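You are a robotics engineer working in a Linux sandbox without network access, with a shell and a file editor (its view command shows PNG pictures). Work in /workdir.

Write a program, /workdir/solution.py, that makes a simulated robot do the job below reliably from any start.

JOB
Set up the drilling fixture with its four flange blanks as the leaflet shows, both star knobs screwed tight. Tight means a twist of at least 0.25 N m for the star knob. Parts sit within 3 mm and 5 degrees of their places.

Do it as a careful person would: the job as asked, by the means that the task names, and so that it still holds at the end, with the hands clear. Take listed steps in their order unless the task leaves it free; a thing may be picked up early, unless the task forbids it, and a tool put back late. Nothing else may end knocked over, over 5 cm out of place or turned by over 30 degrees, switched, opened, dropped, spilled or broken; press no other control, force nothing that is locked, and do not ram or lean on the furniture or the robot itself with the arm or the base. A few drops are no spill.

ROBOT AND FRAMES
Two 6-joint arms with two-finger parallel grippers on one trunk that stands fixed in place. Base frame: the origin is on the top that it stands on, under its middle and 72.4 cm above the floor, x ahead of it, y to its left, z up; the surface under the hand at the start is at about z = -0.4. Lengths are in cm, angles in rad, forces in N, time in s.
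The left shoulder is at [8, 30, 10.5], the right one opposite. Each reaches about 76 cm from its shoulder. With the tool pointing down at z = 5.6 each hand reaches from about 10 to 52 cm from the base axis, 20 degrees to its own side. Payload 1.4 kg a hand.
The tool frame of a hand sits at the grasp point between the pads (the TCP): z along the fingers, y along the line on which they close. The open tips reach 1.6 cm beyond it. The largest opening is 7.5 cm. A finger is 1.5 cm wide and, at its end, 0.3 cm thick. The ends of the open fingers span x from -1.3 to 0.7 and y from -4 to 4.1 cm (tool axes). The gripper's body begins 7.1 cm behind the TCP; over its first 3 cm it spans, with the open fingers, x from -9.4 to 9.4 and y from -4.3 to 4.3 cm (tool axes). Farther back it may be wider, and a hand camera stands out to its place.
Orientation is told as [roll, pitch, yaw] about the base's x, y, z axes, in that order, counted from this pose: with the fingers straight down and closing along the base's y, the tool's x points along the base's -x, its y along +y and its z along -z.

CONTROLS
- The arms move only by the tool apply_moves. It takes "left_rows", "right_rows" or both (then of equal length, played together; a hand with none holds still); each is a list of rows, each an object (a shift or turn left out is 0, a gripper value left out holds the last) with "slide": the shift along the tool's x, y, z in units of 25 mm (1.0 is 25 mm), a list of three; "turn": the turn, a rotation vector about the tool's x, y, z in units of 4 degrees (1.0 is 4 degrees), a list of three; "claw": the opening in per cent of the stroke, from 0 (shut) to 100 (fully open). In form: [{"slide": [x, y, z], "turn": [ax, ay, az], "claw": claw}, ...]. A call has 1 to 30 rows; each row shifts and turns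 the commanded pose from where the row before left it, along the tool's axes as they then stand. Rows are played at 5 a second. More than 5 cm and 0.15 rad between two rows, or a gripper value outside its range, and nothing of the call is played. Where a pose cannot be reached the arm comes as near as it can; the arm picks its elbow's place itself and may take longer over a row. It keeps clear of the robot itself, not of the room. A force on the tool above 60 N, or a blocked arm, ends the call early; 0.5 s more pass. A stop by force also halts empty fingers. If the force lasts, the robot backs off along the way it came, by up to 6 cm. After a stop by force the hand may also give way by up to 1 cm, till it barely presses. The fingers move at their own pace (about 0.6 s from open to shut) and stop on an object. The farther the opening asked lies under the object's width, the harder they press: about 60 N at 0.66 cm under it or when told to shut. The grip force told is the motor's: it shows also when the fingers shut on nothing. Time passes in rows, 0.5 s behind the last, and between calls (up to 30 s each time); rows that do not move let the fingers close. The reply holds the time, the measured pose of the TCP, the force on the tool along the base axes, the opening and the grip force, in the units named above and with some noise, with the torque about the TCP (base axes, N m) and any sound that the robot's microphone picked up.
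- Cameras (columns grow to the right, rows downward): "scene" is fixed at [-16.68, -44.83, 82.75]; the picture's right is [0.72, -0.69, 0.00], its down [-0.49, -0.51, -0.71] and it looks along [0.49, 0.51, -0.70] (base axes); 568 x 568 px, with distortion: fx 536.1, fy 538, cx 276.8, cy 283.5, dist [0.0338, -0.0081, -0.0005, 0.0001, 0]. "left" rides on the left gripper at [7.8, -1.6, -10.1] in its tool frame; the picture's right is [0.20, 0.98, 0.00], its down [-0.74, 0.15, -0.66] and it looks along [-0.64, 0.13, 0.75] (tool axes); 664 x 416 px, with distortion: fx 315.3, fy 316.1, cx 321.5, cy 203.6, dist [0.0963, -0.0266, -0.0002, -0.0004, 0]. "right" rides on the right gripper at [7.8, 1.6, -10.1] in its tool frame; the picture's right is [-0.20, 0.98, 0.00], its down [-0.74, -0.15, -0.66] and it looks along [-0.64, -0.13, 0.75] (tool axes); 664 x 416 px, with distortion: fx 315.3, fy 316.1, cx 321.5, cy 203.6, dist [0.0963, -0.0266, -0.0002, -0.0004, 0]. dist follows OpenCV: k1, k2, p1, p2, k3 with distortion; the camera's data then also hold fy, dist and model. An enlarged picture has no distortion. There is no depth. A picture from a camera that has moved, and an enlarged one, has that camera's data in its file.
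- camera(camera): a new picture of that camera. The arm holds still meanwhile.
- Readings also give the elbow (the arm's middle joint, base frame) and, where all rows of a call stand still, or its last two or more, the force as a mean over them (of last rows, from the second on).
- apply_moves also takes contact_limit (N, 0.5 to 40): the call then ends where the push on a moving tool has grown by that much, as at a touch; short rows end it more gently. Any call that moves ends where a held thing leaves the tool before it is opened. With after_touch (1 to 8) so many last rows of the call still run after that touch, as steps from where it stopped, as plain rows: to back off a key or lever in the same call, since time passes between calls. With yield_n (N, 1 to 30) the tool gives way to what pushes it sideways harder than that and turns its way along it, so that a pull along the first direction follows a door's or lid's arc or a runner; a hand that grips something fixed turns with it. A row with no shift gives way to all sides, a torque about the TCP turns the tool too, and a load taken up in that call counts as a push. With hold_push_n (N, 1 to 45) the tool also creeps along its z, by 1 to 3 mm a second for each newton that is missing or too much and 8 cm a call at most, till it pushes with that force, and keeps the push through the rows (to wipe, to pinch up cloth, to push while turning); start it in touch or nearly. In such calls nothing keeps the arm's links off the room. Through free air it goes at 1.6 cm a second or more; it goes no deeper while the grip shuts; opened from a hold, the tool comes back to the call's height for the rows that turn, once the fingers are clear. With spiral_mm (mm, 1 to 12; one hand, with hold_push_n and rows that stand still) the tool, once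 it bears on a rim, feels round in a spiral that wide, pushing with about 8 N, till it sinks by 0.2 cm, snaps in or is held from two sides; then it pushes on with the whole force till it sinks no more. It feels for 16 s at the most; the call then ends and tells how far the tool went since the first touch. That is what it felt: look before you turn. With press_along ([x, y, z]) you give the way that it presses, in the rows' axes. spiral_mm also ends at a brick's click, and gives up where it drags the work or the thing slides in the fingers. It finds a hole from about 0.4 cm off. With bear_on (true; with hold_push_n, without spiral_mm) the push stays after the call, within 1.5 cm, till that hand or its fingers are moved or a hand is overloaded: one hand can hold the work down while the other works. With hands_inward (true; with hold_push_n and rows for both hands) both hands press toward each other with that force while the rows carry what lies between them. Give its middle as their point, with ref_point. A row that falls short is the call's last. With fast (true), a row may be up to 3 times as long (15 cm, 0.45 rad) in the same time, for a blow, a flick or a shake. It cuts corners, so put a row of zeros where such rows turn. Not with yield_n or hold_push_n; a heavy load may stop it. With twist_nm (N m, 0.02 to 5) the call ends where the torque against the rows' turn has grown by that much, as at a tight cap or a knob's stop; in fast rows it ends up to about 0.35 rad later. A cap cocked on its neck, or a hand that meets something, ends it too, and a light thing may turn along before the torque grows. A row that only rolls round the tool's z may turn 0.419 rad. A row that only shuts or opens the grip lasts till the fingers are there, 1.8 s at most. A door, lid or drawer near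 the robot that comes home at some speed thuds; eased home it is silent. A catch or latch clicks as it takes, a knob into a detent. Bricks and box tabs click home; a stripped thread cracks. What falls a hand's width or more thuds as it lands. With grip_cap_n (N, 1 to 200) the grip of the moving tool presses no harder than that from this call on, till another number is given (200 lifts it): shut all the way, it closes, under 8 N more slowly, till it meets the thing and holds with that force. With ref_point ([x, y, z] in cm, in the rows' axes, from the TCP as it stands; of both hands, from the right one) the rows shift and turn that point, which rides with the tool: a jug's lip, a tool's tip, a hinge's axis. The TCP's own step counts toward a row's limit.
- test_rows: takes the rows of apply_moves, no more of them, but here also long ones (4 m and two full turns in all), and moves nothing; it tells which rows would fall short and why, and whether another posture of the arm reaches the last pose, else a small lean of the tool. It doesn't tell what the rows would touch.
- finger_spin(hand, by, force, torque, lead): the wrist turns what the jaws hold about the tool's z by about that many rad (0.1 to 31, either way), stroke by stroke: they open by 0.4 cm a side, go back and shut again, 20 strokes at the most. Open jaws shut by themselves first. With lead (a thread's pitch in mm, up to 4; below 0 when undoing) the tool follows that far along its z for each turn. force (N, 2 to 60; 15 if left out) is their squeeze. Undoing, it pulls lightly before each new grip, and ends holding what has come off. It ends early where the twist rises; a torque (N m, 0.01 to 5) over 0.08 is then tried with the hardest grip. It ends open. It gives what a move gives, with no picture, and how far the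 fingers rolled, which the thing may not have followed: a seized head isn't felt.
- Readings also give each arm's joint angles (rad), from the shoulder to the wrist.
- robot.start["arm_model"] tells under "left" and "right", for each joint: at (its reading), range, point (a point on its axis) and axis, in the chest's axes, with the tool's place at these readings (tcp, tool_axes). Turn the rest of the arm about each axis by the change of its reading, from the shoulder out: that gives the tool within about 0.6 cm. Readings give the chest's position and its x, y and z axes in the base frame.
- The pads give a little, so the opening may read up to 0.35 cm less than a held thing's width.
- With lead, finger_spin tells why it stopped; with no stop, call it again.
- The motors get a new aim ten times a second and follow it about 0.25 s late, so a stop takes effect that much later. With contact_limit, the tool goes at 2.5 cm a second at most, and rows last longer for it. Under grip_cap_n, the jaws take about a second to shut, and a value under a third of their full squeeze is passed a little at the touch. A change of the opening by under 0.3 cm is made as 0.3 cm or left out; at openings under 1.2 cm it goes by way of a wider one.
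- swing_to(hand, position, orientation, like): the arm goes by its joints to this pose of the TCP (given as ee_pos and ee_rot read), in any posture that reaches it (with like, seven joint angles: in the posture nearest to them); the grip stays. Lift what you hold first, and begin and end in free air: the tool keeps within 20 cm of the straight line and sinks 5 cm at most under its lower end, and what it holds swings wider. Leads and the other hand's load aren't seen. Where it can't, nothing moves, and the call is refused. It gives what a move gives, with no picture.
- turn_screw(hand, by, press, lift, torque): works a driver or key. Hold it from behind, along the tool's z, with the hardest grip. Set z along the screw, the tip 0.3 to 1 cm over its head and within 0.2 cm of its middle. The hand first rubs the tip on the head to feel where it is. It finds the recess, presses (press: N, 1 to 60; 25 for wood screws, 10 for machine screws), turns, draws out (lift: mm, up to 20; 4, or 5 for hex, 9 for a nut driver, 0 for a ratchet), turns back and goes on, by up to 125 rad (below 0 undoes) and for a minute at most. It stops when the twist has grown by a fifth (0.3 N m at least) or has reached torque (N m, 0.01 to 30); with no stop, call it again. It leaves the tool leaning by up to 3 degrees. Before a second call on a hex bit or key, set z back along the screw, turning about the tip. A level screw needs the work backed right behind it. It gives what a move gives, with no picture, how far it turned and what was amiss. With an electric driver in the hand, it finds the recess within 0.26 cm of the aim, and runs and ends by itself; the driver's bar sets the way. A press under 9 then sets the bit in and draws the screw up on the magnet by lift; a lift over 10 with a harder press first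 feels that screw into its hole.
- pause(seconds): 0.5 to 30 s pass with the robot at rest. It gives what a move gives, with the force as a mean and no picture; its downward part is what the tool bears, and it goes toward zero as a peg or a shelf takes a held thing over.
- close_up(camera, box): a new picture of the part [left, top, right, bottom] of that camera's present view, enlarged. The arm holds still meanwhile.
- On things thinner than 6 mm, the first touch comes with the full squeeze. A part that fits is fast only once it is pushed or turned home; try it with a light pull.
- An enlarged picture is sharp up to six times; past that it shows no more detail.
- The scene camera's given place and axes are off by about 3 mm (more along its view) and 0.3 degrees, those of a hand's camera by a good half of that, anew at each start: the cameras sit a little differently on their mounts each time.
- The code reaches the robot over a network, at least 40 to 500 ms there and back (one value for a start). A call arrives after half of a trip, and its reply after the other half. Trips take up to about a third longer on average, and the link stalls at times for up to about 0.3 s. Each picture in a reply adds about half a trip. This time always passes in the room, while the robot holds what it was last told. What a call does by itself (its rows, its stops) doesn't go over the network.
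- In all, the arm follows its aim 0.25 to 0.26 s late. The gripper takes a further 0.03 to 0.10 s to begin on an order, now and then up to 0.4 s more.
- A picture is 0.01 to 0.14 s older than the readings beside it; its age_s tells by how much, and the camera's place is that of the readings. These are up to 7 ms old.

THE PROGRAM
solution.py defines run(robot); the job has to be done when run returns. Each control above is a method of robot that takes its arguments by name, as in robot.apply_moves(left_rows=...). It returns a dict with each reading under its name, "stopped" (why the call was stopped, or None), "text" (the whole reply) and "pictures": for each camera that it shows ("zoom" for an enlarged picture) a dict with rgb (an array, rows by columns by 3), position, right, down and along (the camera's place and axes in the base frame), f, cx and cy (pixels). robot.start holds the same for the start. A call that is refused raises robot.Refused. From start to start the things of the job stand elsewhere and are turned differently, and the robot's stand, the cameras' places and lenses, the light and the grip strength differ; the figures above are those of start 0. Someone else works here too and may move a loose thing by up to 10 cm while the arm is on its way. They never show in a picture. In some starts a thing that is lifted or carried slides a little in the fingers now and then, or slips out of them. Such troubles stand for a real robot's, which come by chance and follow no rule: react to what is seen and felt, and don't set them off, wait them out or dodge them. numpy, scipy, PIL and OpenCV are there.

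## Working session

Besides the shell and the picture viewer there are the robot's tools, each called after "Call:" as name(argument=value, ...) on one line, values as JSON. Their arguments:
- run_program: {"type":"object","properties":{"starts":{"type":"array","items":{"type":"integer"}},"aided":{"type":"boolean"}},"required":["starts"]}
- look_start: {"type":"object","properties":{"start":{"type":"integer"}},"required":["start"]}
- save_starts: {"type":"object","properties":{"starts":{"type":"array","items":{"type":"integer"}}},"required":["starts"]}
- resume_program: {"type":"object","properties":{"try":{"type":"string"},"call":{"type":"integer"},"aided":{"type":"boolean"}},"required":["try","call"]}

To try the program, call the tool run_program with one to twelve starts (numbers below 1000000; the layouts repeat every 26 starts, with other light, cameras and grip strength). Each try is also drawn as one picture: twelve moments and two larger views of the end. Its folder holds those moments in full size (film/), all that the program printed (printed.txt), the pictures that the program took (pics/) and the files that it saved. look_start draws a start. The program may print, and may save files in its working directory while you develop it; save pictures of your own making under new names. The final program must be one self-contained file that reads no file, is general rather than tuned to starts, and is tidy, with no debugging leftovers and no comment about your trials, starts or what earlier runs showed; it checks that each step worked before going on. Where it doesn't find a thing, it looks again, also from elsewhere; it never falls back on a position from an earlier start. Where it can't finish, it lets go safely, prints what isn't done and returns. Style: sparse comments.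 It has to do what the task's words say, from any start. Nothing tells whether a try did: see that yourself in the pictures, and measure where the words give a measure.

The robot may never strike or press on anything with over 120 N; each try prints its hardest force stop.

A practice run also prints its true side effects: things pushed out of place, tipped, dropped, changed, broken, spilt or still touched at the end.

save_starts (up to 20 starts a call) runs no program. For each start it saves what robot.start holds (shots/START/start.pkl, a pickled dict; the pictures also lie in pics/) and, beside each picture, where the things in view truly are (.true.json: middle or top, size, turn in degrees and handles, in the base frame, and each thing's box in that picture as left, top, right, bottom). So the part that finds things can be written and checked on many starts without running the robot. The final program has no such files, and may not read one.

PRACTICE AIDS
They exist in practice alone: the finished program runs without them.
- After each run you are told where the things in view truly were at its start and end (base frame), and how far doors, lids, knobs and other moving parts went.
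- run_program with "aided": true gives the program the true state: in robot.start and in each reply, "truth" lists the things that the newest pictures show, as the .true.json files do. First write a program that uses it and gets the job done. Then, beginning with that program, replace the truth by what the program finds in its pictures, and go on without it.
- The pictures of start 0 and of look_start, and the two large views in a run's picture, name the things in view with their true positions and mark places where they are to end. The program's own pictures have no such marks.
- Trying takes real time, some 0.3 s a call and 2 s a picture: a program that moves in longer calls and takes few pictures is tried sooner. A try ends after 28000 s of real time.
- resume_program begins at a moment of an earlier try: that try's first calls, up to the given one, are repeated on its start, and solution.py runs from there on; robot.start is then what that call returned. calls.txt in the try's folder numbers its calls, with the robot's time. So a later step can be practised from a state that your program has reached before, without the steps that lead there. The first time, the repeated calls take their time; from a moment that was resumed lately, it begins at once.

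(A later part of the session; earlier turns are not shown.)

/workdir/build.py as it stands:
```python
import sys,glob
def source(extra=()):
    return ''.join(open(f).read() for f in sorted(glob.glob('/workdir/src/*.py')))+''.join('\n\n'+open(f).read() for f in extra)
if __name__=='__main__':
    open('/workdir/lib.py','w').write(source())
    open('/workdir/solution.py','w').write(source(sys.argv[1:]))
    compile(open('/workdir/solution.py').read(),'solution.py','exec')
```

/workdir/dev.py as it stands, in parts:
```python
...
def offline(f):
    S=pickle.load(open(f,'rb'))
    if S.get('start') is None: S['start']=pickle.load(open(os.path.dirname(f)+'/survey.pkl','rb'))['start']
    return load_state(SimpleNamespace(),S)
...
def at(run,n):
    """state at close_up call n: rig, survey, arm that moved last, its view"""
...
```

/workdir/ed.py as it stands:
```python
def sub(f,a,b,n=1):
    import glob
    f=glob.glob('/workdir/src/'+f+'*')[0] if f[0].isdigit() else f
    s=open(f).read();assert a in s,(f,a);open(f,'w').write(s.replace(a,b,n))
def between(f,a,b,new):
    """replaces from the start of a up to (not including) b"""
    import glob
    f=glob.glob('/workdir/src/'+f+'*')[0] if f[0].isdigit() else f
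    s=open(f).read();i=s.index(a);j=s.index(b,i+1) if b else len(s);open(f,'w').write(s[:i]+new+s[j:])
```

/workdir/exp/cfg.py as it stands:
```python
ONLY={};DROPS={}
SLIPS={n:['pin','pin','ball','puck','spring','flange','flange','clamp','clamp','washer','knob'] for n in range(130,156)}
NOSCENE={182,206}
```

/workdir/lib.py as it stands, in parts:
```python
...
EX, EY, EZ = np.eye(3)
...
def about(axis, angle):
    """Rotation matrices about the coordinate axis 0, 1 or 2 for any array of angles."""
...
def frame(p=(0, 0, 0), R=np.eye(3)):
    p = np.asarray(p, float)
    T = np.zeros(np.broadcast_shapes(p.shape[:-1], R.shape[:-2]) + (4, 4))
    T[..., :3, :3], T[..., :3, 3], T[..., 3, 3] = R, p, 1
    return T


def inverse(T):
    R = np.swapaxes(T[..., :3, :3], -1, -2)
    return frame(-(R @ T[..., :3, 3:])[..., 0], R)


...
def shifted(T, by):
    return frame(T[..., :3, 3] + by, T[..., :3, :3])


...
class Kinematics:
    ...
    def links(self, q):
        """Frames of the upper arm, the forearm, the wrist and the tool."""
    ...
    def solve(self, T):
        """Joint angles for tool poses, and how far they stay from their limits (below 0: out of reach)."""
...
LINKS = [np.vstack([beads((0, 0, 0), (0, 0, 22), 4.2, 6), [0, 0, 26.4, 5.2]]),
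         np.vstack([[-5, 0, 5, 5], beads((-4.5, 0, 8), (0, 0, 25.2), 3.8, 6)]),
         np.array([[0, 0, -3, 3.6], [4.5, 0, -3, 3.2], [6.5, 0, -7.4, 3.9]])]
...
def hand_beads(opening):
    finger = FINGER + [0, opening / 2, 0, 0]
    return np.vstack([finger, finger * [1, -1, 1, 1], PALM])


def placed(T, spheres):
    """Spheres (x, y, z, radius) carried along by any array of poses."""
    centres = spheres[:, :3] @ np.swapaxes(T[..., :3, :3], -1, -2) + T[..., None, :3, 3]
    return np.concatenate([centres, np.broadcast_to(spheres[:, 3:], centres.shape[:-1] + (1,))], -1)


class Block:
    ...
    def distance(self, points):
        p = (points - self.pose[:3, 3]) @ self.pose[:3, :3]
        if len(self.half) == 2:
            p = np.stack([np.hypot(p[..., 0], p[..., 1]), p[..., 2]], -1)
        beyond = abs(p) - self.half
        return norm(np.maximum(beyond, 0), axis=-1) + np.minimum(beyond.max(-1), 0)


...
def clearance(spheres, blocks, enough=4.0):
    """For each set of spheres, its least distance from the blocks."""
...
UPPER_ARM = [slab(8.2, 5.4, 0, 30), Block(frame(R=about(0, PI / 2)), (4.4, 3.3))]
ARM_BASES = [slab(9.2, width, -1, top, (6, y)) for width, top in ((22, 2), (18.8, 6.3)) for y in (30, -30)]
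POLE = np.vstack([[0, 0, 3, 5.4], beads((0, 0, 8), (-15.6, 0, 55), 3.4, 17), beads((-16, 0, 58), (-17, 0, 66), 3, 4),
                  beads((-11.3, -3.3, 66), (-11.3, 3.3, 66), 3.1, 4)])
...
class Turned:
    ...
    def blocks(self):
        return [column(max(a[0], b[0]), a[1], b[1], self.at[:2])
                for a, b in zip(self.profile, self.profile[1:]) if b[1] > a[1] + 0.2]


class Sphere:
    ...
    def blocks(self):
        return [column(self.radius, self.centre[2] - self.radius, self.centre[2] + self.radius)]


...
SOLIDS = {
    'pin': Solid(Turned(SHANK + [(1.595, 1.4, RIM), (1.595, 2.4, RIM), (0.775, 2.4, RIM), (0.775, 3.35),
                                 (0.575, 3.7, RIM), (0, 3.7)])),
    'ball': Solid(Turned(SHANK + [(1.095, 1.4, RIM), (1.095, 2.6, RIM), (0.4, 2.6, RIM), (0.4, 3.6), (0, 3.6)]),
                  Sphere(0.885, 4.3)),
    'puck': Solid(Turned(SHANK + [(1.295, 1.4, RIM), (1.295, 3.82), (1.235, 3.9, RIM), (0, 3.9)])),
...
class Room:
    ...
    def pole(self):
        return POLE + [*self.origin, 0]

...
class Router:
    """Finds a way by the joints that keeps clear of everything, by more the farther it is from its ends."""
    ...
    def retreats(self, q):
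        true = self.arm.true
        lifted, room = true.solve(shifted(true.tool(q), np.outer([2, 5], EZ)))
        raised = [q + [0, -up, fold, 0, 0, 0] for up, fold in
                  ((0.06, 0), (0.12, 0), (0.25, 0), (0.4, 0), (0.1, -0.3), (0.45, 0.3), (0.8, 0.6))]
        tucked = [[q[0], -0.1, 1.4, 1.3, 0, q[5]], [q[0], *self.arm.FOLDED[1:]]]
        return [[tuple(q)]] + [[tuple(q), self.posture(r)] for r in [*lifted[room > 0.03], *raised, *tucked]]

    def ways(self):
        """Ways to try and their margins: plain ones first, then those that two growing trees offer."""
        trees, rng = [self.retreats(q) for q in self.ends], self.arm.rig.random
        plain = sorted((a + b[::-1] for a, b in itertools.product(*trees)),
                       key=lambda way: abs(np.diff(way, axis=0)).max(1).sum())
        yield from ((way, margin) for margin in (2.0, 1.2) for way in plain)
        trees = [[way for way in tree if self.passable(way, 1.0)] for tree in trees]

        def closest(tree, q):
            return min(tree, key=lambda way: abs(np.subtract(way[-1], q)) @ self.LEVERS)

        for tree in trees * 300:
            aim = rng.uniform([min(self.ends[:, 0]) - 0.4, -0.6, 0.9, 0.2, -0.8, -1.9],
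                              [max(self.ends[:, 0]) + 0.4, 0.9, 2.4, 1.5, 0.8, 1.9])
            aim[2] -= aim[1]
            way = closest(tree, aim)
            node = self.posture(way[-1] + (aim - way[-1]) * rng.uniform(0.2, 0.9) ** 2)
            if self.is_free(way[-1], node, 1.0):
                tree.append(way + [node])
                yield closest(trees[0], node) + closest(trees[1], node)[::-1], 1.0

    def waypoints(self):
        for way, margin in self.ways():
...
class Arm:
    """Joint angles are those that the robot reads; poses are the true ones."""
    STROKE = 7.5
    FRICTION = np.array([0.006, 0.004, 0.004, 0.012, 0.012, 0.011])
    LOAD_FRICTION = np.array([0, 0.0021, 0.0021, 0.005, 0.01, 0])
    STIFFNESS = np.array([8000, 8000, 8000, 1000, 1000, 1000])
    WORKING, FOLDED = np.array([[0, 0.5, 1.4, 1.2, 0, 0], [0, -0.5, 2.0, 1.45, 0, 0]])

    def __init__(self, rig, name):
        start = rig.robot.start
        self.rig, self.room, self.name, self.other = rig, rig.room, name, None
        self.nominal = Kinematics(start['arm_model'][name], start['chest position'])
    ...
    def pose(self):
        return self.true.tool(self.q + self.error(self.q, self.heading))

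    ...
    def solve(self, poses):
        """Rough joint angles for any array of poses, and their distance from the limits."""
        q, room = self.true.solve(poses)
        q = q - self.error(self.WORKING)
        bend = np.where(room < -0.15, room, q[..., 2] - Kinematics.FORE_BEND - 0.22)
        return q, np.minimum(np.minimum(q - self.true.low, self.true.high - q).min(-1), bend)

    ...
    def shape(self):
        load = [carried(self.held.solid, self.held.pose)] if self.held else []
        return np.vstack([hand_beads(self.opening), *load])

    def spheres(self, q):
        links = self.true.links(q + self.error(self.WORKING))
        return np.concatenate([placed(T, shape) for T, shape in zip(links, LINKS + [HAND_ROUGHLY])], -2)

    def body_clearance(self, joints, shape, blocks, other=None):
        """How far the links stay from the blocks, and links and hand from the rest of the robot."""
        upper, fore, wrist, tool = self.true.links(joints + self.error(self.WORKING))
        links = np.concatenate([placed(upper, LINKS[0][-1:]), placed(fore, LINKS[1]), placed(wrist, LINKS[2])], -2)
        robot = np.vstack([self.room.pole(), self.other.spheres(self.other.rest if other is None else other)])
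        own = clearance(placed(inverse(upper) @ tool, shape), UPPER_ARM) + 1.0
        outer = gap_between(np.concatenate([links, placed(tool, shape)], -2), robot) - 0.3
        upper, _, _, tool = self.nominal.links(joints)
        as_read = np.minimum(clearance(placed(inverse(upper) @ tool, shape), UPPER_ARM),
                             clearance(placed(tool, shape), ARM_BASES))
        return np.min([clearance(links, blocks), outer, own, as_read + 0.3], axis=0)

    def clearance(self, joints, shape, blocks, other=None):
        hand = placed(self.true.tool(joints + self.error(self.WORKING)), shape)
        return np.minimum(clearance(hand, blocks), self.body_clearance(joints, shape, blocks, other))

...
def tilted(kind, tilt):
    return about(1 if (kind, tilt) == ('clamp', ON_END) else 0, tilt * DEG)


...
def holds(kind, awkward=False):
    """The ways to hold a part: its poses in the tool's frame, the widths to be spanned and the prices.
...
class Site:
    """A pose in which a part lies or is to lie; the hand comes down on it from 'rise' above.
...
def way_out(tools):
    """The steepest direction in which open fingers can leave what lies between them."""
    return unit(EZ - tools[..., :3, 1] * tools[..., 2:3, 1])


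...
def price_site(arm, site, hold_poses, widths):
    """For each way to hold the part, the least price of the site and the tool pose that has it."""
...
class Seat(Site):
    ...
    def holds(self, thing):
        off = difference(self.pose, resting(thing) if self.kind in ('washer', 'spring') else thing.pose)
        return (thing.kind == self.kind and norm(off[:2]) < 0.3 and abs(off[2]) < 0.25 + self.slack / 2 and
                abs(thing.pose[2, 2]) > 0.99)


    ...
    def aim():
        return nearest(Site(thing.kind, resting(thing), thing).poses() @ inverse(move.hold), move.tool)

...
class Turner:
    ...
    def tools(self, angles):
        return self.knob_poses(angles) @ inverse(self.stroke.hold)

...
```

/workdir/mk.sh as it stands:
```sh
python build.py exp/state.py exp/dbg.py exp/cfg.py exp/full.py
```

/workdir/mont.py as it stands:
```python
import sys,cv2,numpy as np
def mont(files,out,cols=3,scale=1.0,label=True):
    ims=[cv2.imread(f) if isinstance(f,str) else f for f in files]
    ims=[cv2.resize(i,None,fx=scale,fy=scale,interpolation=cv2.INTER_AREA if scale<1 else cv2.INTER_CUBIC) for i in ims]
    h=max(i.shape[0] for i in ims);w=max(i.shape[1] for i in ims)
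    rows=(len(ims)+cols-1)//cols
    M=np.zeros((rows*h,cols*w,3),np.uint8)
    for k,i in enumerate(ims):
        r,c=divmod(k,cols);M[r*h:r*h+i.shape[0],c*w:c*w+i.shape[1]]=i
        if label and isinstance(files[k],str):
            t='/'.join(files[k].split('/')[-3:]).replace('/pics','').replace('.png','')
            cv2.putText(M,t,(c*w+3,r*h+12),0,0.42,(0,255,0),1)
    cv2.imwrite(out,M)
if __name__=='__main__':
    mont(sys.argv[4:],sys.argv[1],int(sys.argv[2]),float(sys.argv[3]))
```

```bash
cd /workdir && grep -c "meet the robot's body" runs/0[34]*/log.txt | grep -v ":0" | tr '\n' ' '; cat > t_e.py <<'E'
from ed import *
sub('60','''        robot = np.vstack([self.room.pole(), self.other.spheres(self.other.rest if other is None else other)])
''','''        neighbour = self.other.spheres(self.other.rest if other is None else other)
        neighbour[len(LINKS[0]) - 1, 3] += self.ELBOW_ROOM
        robot = np.vstack([self.room.pole(), neighbour])
''')
sub('60','''    STROKE = 7.5
''','''    STROKE, ELBOW_ROOM = 7.5, 3.5
''')
E
python t_e.py; python build.py; python lint.py; cat > t_a.py <<'E'
from dev import *
np.set_printoptions(precision=2,suppress=True)
for f in sorted(glob.glob('runs/03[4-9]*/log.txt')+glob.glob('runs/04*/log.txt')):
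    run=f.split('/')[1]
    for l in open(f):
        if "meet the robot's body" in l:
            n=int(l.split()[0])
            rig,s,a,v=at(run,n)
            A,B=a.spheres(a.q),rig.room.pole();G=cdist(A[:,:3],B[:,:3])-A[:,3:]-B[:,3]
            i,j=np.unravel_index(G.argmin(),G.shape);print(run,n,'%.1f'%G.min(),i,j,a.q,a.pose()[:3,3],l.split('body')[1].strip())
rig,s=offline('runs/043_start183/s169.pkl');a=rig.arms[0];print(a.q,a.pose()[:3,3],a.clearance(a.q,a.shape(),rig.room.blocks()))
E
python t_a.py
```

```text
runs/030_start34/log.txt:1 runs/031_start26/log.txt:2 runs/031_start29/log.txt:2 runs/034_start112/log.txt:10 runs/034_start120/log.txt:1 runs/034_start126/log.txt:4 runs/034_start127/log.txt:5 runs/035_start134/log.txt:1 runs/035_start135/log.txt:1 runs/041_start179/log.txt:5 runs/043_start182/log.txt:1 runs/043_start185/log.txt:5 runs/043_start205/log.txt:5 once ['run']
attr never read set()
edges unused {'eye'}
034_start112 383 4.2 18 0 [ 1.55 -0.47  2.51  0.97 -0.07 -0.78] [  4.55 -15.58   3.27] ; short by 0.4 cm and 0.0 rad)
034_start112 384 4.2 18 0 [ 1.55 -0.47  2.51  0.97 -0.07 -0.78] [  4.55 -15.58   3.27] ; short by 1.5 cm and 0.017 rad)
034_start112 385 4.2 18 0 [ 1.55 -0.47  2.51  0.97 -0.07 -0.78] [  4.55 -15.58   3.27] ; short by 1.8 cm and 0.035 rad)
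034_start112 386 4.2 18 0 [ 1.55 -0.47  2.51  0.97 -0.07 -0.78] [  4.55 -15.58   3.27] ; short by 1.9 cm and 0.035 rad)
034_start112 387 4.2 18 0 [ 1.55 -0.47  2.51  0.97 -0.07 -0.78] [  4.55 -15.58   3.27] ; short by 2.1 cm and 0.035 rad)
034_start112 392 4.1 16 5 [ 1.8  -0.5   2.49  1.08  0.14  1.34] [  4.9  -15.44   3.99] ; short by 0.7 cm and 0.0 rad)
034_start112 394 4.1 16 5 [ 1.8  -0.5   2.49  1.08  0.14  1.34] [  4.9  -15.39   3.98] ; short by 1.0 cm and 0.017 rad)
034_start112 395 4.1 16 5 [ 1.8  -0.5   2.49  1.08  0.14  1.34] [  4.9  -15.39   3.98] ; short by 2.4 cm and 0.035 rad)
034_start112 402 5.8 19 0 [ 1.52 -0.49  2.52  1.07 -0.11 -1.53] [  4.47 -15.26   3.38] ; short by 0.4 cm and 0.017 rad)
034_start112 403 5.8 19 0 [ 1.52 -0.49  2.52  1.07 -0.11 -1.53] [  4.47 -15.26   3.38] ; short by 1.9 cm and 0.035 rad)
034_start120 459 13.3 21 3 [-0.54 -0.57  2.4   1.26  0.11  1.11] [14.66 21.7   8.11] ; short by 1.1 cm and 0.122 rad)
034_start126 516 20.3 6 9 [-0.42 -0.31  2.51  1.14  0.11 -0.65] [ 16.46 -29.26   4.14] ; short by 0.4 cm and 0.017 rad)
034_start126 518 20.3 6 9 [-0.41 -0.32  2.52  1.14  0.11 -0.66] [ 16.43 -29.09   4.01] ; short by 0.3 cm and 0.087 rad)
034_start126 519 20.3 6 9 [-0.41 -0.32  2.52  1.14  0.11 -0.66] [ 16.45 -29.09   4.  ] ; short by 0.3 cm and 0.122 rad)
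034_start126 523 16.5 18 0 [ 0.66 -0.34  2.51  1.15 -0.16  0.59] [ 16.73 -28.75   4.39] ; short by 0.6 cm and 0.017 rad)
034_start127 64 4.0 19 0 [1.56 0.62 1.37 0.92 0.15 0.52] [ 6.91 14.39  2.47] ; short by 0.4 cm and 0.0 rad)
034_start127 65 4.1 19 0 [1.56 0.62 1.37 0.91 0.15 0.52] [ 6.91 14.4   2.47] ; short by 1.7 cm and 0.017 rad)
034_start127 66 4.1 19 0 [1.56 0.62 1.37 0.91 0.15 0.52] [ 6.91 14.4   2.47] ; short by 2.1 cm and 0.035 rad)
034_start127 67 4.1 19 0 [1.56 0.62 1.37 0.91 0.15 0.52] [ 6.91 14.4   2.47] ; short by 2.5 cm and 0.017 rad)
034_start127 68 4.1 19 0 [1.56 0.62 1.37 0.91 0.15 0.52] [ 6.91 14.4   2.47] ; short by 2.9 cm and 0.035 rad)
035_start134 617 -0.2 19 0 [ 1.5  -0.35  2.4   0.48 -0.1  -0.08] [ 8.45 -3.22  7.08] ; short by 1.2 cm and 0.052 rad)
035_start135 213 1.2 16 4 [ 1.91 -0.3   2.56  0.97 -0.64  1.75] [ 13.25 -11.26   6.92] ; short by 0.8 cm and 0.0 rad)
041_start179 105 4.0 19 0 [1.56 0.61 1.38 0.9  0.15 0.52] [ 6.38 13.63  1.65] ; short by 0.4 cm and 0.0 rad)
041_start179 106 4.0 19 0 [1.56 0.61 1.38 0.9  0.15 0.52] [ 6.38 13.63  1.65] ; short by 1.6 cm and 0.035 rad)
041_start179 107 4.0 19 0 [1.56 0.61 1.38 0.9  0.15 0.52] [ 6.38 13.63  1.65] ; short by 2.1 cm and 0.052 rad)
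041_start179 108 4.0 19 0 [1.56 0.61 1.38 0.9  0.15 0.52] [ 6.38 13.63  1.65] ; short by 2.5 cm and 0.052 rad)
041_start179 109 4.0 19 0 [1.56 0.61 1.38 0.9  0.15 0.52] [ 6.38 13.63  1.65] ; short by 3.0 cm and 0.07 rad)
043_start182 202 22.4 6 9 [ 0.31 -0.25  2.37  1.34  0.04 -0.56] [14.58 36.09  7.04] ; short by 0.4 cm and 0.017 rad)
043_start185 152 2.8 21 2 [1.61 0.71 1.17 1.07 0.03 0.26] [ 6.06 13.12  3.89] ; short by 0.4 cm and 0.0 rad)
043_start185 153 2.8 21 2 [1.61 0.71 1.17 1.07 0.03 0.26] [ 6.06 13.12  3.89] ; short by 1.5 cm and 0.017 rad)
043_start185 154 2.8 21 2 [1.61 0.71 1.17 1.07 0.03 0.26] [ 6.06 13.12  3.89] ; short by 1.7 cm and 0.017 rad)
043_start185 155 2.8 21 2 [1.61 0.71 1.17 1.07 0.03 0.26] [ 6.06 13.12  3.89] ; short by 2.2 cm and 0.017 rad)
043_start185 156 2.8 21 2 [1.61 0.71 1.17 1.07 0.03 0.26] [ 6.06 13.12  3.89] ; short by 2.4 cm and 0.017 rad)
043_start205 64 3.9 19 0 [1.56 0.61 1.37 0.91 0.15 0.53] [ 6.1  13.29  2.36] ; short by 0.4 cm and 0.0 rad)
043_start205 65 4.0 19 0 [1.56 0.61 1.37 0.91 0.15 0.53] [ 6.1  13.3   2.35] ; short by 1.9 cm and 0.017 rad)
043_start205 66 4.0 19 0 [1.56 0.61 1.37 0.91 0.15 0.53] [ 6.1  13.3   2.35] ; short by 2.3 cm and 0.035 rad)
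043_start205 67 4.0 19 0 [1.56 0.61 1.37 0.91 0.15 0.53] [ 6.1  13.3   2.35] ; short by 2.8 cm and 0.035 rad)
043_start205 68 4.0 19 0 [1.56 0.61 1.37 0.91 0.15 0.53] [ 6.1  13.3   2.35] ; short by 3.3 cm and 0.07 rad)
[-2.15  0.06  2.32  1.24  0.5  -0.81] [ 6.04 13.08  5.98] 1.9369113422955084
```

```bash
cd /workdir && cat > t_a.py <<'E'
from dev import *
np.set_printoptions(precision=2,suppress=True,linewidth=200)
for run,n in [('034_start112',383),('034_start112',392),('034_start112',402),('034_start127',64),('041_start179',105),('043_start185',152),('043_start205',64),('034_start126',516),('043_start182',202),('034_start120',459)]:
    rig,s,a,v=at(run,n);up,_,_,tool=a.nominal.links(a.q);S=placed(tool,hand_beads(a.opening))
    d=np.array([b.distance(S[:,:3])-S[:,3] for b in ARM_BASES]);i,j=np.unravel_index(d.argmin(),d.shape)
    A=np.concatenate([placed(T,sh) for T,sh in zip(a.nominal.links(a.q),LINKS+[hand_beads(a.opening)])]);G=cdist(A[:,:3],POLE[:,:3])-A[:,3:]-POLE[:,3];k,l=np.unravel_index(G.argmin(),G.shape)
    print(run,n,'open',a.opening,'base %.2f'%d.min(),i,S[j],'pole %.1f'%G.min(),A[k],POLE[l],'own %.1f'%clearance(placed(inverse(up)@tool,hand_beads(a.opening)),UPPER_ARM),'bc %.1f'%a.body_clearance(a.q,hand_beads(a.opening),[]))
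E
python t_a.py
```

```text
034_start112 383 open 4.2 base 1.89 1 [  5.67 -17.12   2.09   0.  ] pole 5.8 [ 6.35 -7.9  21.8   3.9 ] [-3.9   0.   19.75  3.4 ] own 2.1 bc 2.2
034_start112 392 open 4.2 base 1.70 1 [  4.85 -17.53   2.84   0.  ] pole 3.7 [ 1.28 -9.42 22.14  3.9 ] [-3.9   0.   19.75  3.4 ] own 3.6 bc 2.0
034_start112 402 open 4.2 base 1.79 1 [  3.84 -17.22   2.25   0.  ] pole 7.0 [ 7.14 -9.1  21.28  3.9 ] [-2.92  0.   16.81  3.4 ] own 3.8 bc 2.1
034_start127 64 open 4.49 base 1.76 2 [ 7.59 18.89  6.69  0.  ] pole 6.2 [ 3.24 10.06  7.83  0.  ] [0.  0.  3.  5.4] own 4.0 bc 2.1
041_start179 105 open 4.0 base 1.86 2 [ 7.4  18.87  6.97  0.  ] pole 6.3 [10.22  4.31 11.16  1.85] [0.  0.  8.  3.4] own 4.0 bc 2.2
043_start185 152 open 4.28 base 1.86 2 [ 7.06 19.13  7.43  0.  ] pole 3.5 [ 6.09  4.76 13.03  1.85] [-0.97  0.   10.94  3.4 ] own 4.0 bc 2.2
043_start205 64 open 4.1 base 1.84 2 [ 7.37 18.88  6.96  0.  ] pole 6.3 [10.2   4.32 11.19  1.85] [0.  0.  8.  3.4] own 4.0 bc 2.1
034_start126 516 open 4.49 base 2.49 3 [ 13.09 -31.41   6.41   0.  ] pole 20.4 [  0.4  -27.47  35.61   5.2 ] [-7.8  0.  31.5  3.4] own 0.7 bc 0.9
043_start182 202 open 3.99 base 1.06 2 [11.66 33.3   5.76  0.  ] pole 21.9 [ 1.69 28.64 36.08  5.2 ] [-7.8  0.  31.5  3.4] own 0.8 bc 1.1
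034_start120 459 open 3.64 base 3.34 2 [13.86 23.46  7.02  0.  ] pole 13.9 [ 8.65 15.57 17.44  1.85] [-1.95  0.   13.88  3.4 ] own 2.1 bc 2.4
```

```bash
cd /workdir && cat > t_a.py <<'E'
from dev import *
import time
np.set_printoptions(precision=2,suppress=True,linewidth=200)
rig,s=offline('runs/043_start183/s169.pkl');a=rig.arms[0];print(a.q,a.opening,a.rest)
R=Router(a,a.rest,a.shape())
for w in R.retreats(a.q)[1:]:
    J=np.linspace(w[0],w[1],12);print(np.array(w[1]),a.clearance(J,a.shape(),R.blocks,a.other.q))
for k in range(4):
    t=time.time()
    try: print(Router(a,a.rest,a.shape()).waypoints(),time.time()-t)
    except Trouble as e: print(e,time.time()-t)
E
python t_a.py
```

```text
[-2.15  0.06  2.32  1.24  0.5  -0.81] 4.3 [2.1  0.3  1.25 1.3  0.   0.  ]
[-2.15  0.02  2.28  1.33  0.5  -0.81] [1.94 2.08 2.23 2.35 2.31 2.27 2.24 2.21 2.18 2.16 2.15 2.12]
[-2.15 -0.04  2.2   1.46  0.5  -0.81] [1.94 2.29 2.24 2.15 2.08 2.02 1.91 1.83 1.77 1.74 1.67 1.54]
[-2.15 -0.    2.32  1.24  0.5  -0.81] [1.94 1.97 2.   2.04 2.07 2.11 2.15 2.19 2.23 2.27 2.31 2.35]
[-2.15 -0.06  2.32  1.24  0.5  -0.81] [1.94 2.   2.07 2.15 2.23 2.31 2.4  2.39 2.36 2.34 2.33 2.34]
[-2.15 -0.19  2.32  1.24  0.5  -0.81] [1.94 2.08 2.24 2.42 2.35 2.33 2.35 2.24 2.18 2.16 2.17 2.23]
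[-2.15 -0.34  2.32  1.24  0.5  -0.81] [1.94 2.18 2.4  2.33 2.3  2.18 2.16 2.21 2.15 2.2  2.36 2.61]
[-2.15 -0.04  2.02  1.24  0.5  -0.81] [ 1.94  1.98  1.35  0.8   0.44  0.23  0.39 -0.18 -0.83 -1.14 -1.43 -2.18]
[-2.15 -0.39  2.62  1.24  0.5  -0.81] [ 1.94  2.32  2.33  2.07  1.54  1.04  0.66  0.38  0.23 -0.21 -0.43 -0.64]
[-2.15 -0.74  2.92  1.24  0.5  -0.81] [ 1.94  2.22  1.4   0.44  0.03 -0.58 -0.96 -1.56 -1.96 -2.78 -3.5  -4.13]
[-2.15 -0.1   1.4   1.3   0.   -0.81] [ 1.94  1.12  0.59 -0.27 -1.01 -2.05 -2.91 -3.26 -3.2  -3.99 -4.38 -3.76]
[-2.15 -0.5   2.    1.45  0.    0.  ] [1.94 2.16 1.89 1.6  1.17 0.93 0.92 0.98 1.5  2.11 2.99 3.32]
no free way for the left arm 19.50259780883789
no free way for the left arm 19.6521053314209
no free way for the left arm 20.1226167678833
no free way for the left arm 19.476229667663574
```

```bash
cd /workdir && cat > t_e.py <<'E'
from ed import *
sub('60','''                             clearance(placed(tool, shape), ARM_BASES))''','''                             clearance(placed(tool, shape), ARM_BASES) - 0.8)''')
sub('58','''            aim[2] -= aim[1]
            way = closest(tree, aim)
''','''            aim[2] -= aim[1]
            if rng.random() < 0.4:
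                aim[0] = tree[0][0][0] + rng.normal(0, 0.3)
            way = closest(tree, aim)
''')
sub('58','''                yield closest(trees[0], node) + closest(trees[1], node)[::-1], 1.0
''','''                yield closest(trees[0], node) + closest(trees[1], node)[::-1], 1.0
        yield from ((way, 0.5) for way in plain)
''')
E
python t_e.py; python build.py; python lint.py; python t_a.py | tail -32
```

```text
once ['run']
attr never read set()
edges unused {'eye'}
[-2.15  0.06  2.32  1.24  0.5  -0.81] 4.3 [2.1  0.3  1.25 1.3  0.   0.  ]
[-2.15  0.02  2.28  1.33  0.5  -0.81] [1.94 2.08 2.23 2.35 2.31 2.27 2.24 2.21 2.18 2.16 2.15 2.12]
[-2.15 -0.04  2.2   1.46  0.5  -0.81] [1.94 2.29 2.24 2.15 2.08 2.02 1.91 1.83 1.77 1.74 1.67 1.54]
[-2.15 -0.    2.32  1.24  0.5  -0.81] [1.94 1.97 2.   2.04 2.07 2.11 2.15 2.19 2.23 2.27 2.31 2.35]
[-2.15 -0.06  2.32  1.24  0.5  -0.81] [1.94 2.   2.07 2.15 2.23 2.31 2.4  2.39 2.36 2.34 2.33 2.34]
[-2.15 -0.19  2.32  1.24  0.5  -0.81] [1.94 2.08 2.24 2.42 2.35 2.33 2.35 2.24 2.18 2.16 2.17 2.23]
[-2.15 -0.34  2.32  1.24  0.5  -0.81] [1.94 2.18 2.4  2.33 2.3  2.18 2.16 2.21 2.15 2.2  2.36 2.61]
[-2.15 -0.04  2.02  1.24  0.5  -0.81] [ 1.94  1.98  1.35  0.8   0.44  0.23  0.39 -0.18 -0.83 -1.14 -1.43 -2.18]
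[-2.15 -0.39  2.62  1.24  0.5  -0.81] [ 1.94  2.32  1.82  1.27  0.74  0.24 -0.14 -0.42 -0.57 -1.01 -1.23 -1.44]
[-2.15 -0.74  2.92  1.24  0.5  -0.81] [ 1.94  1.78  0.6  -0.36 -0.77 -1.38 -1.76 -2.14 -2.76 -3.49 -4.07 -4.78]
[-2.15 -0.1   1.4   1.3   0.   -0.81] [ 1.94  1.12  0.59 -0.27 -1.01 -2.05 -2.91 -3.26 -3.2  -3.99 -4.38 -3.76]
[-2.15 -0.5   2.    1.45  0.    0.  ] [1.94 2.16 1.89 1.6  1.17 0.93 0.92 0.98 1.5  2.11 2.99 3.32]
[[-2.27 -0.5   2.15  0.83 -0.26 -0.57]
 [-1.93 -0.45  1.97  1.28 -0.51 -1.4 ]
 [ 2.1  -0.5   2.    1.45  0.    0.  ]
 [ 2.1   0.3   1.25  1.3   0.    0.  ]] 21.54073429107666
[[-2.15 -0.5   2.    1.45  0.    0.  ]
 [ 2.1   0.3   1.25  1.3   0.    0.  ]] 23.051048755645752
[[-2.15 -0.5   2.    1.45  0.    0.  ]
 [ 2.1   0.3   1.25  1.3   0.    0.  ]] 23.649007081985474
[[-2.15 -0.5   2.    1.45  0.    0.  ]
 [ 2.1   0.3   1.25  1.3   0.    0.  ]] 24.397738456726074
```

```bash
cd /workdir && cat > t_a.py <<'E'
from dev import *
import time,multiprocessing as mp
np.set_printoptions(precision=2,suppress=True,linewidth=200)
def f(run):
    rig,s=offline(f'runs/{run}/survey.pkl');rng=np.random.default_rng(1);out=[];t0=time.time();n=0
    while time.time()-t0<150:
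        p=np.r_[rng.uniform([-8,-45],[20,45]),rig.room.level]
        if clearance(np.r_[p+2*EZ,3][None],rig.room.blocks()[1:])<.5: continue
        R=about(2,rng.uniform(0,7))@tilted('pin',rng.choice([0,51,128]));so=SOLIDS['pin']
        site=Site('pin',frame(p-(so.hull@R[2]).min()*EZ,R))
        for a in rig.arms:
            a.other.q=a.other.rest
            po,w,pr=holds('pin');prices,tools=price_site(a,site,po,w);k=(prices+pr).argmin()
            if prices[k]<40:
                a.q=a.solve(shifted(tools[k],site.rise*way_out(tools[k])))[0];a.opening=4.3;t=time.time();n+=1
                try: Router(a,a.rest,a.shape()).waypoints();ok=1
                except Trouble: ok=0
                if not ok or time.time()-t>8: out.append((a.name,ok,round(time.time()-t),p.round(),a.q,round(prices[k])))
    return run,n,out
with mp.Pool(2) as P:
    for run,n,out in P.map(f,['043_start183','043_start247','043_start205','043_start198']):
        print(run,n)
        for o in out: print('  ',*o)
E
timeout 560 python t_a.py
```

```text
043_start183 159
   left 0 23 [-7. -6. -1.] [-2.28  0.68  1.35  1.23  0.7   0.12] 19
043_start247 173
   left 1 22 [-6. 32. -0.] [-2.85 -0.21  2.36  1.35 -0.22  0.44] 11
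   left 1 12 [ -4. -16.  -0.] [-1.61  0.4   1.68  0.59 -0.13  0.79] 34
043_start205 158
   left 1 8 [-3. 29. -1.] [-2.94  0.04  2.31  1.33 -0.    0.76] 14
   right 0 19 [-4.  9. -1.] [ 2.26  0.34  1.94  0.47 -0.81 -0.02] 27
043_start198 177
   left 1 16 [ -6. -10.  -1.] [-2.25  0.41  1.8   0.83  0.63 -1.69] 2
```

```bash
cd /workdir; ./mk.sh
```

```text
(no output)
```

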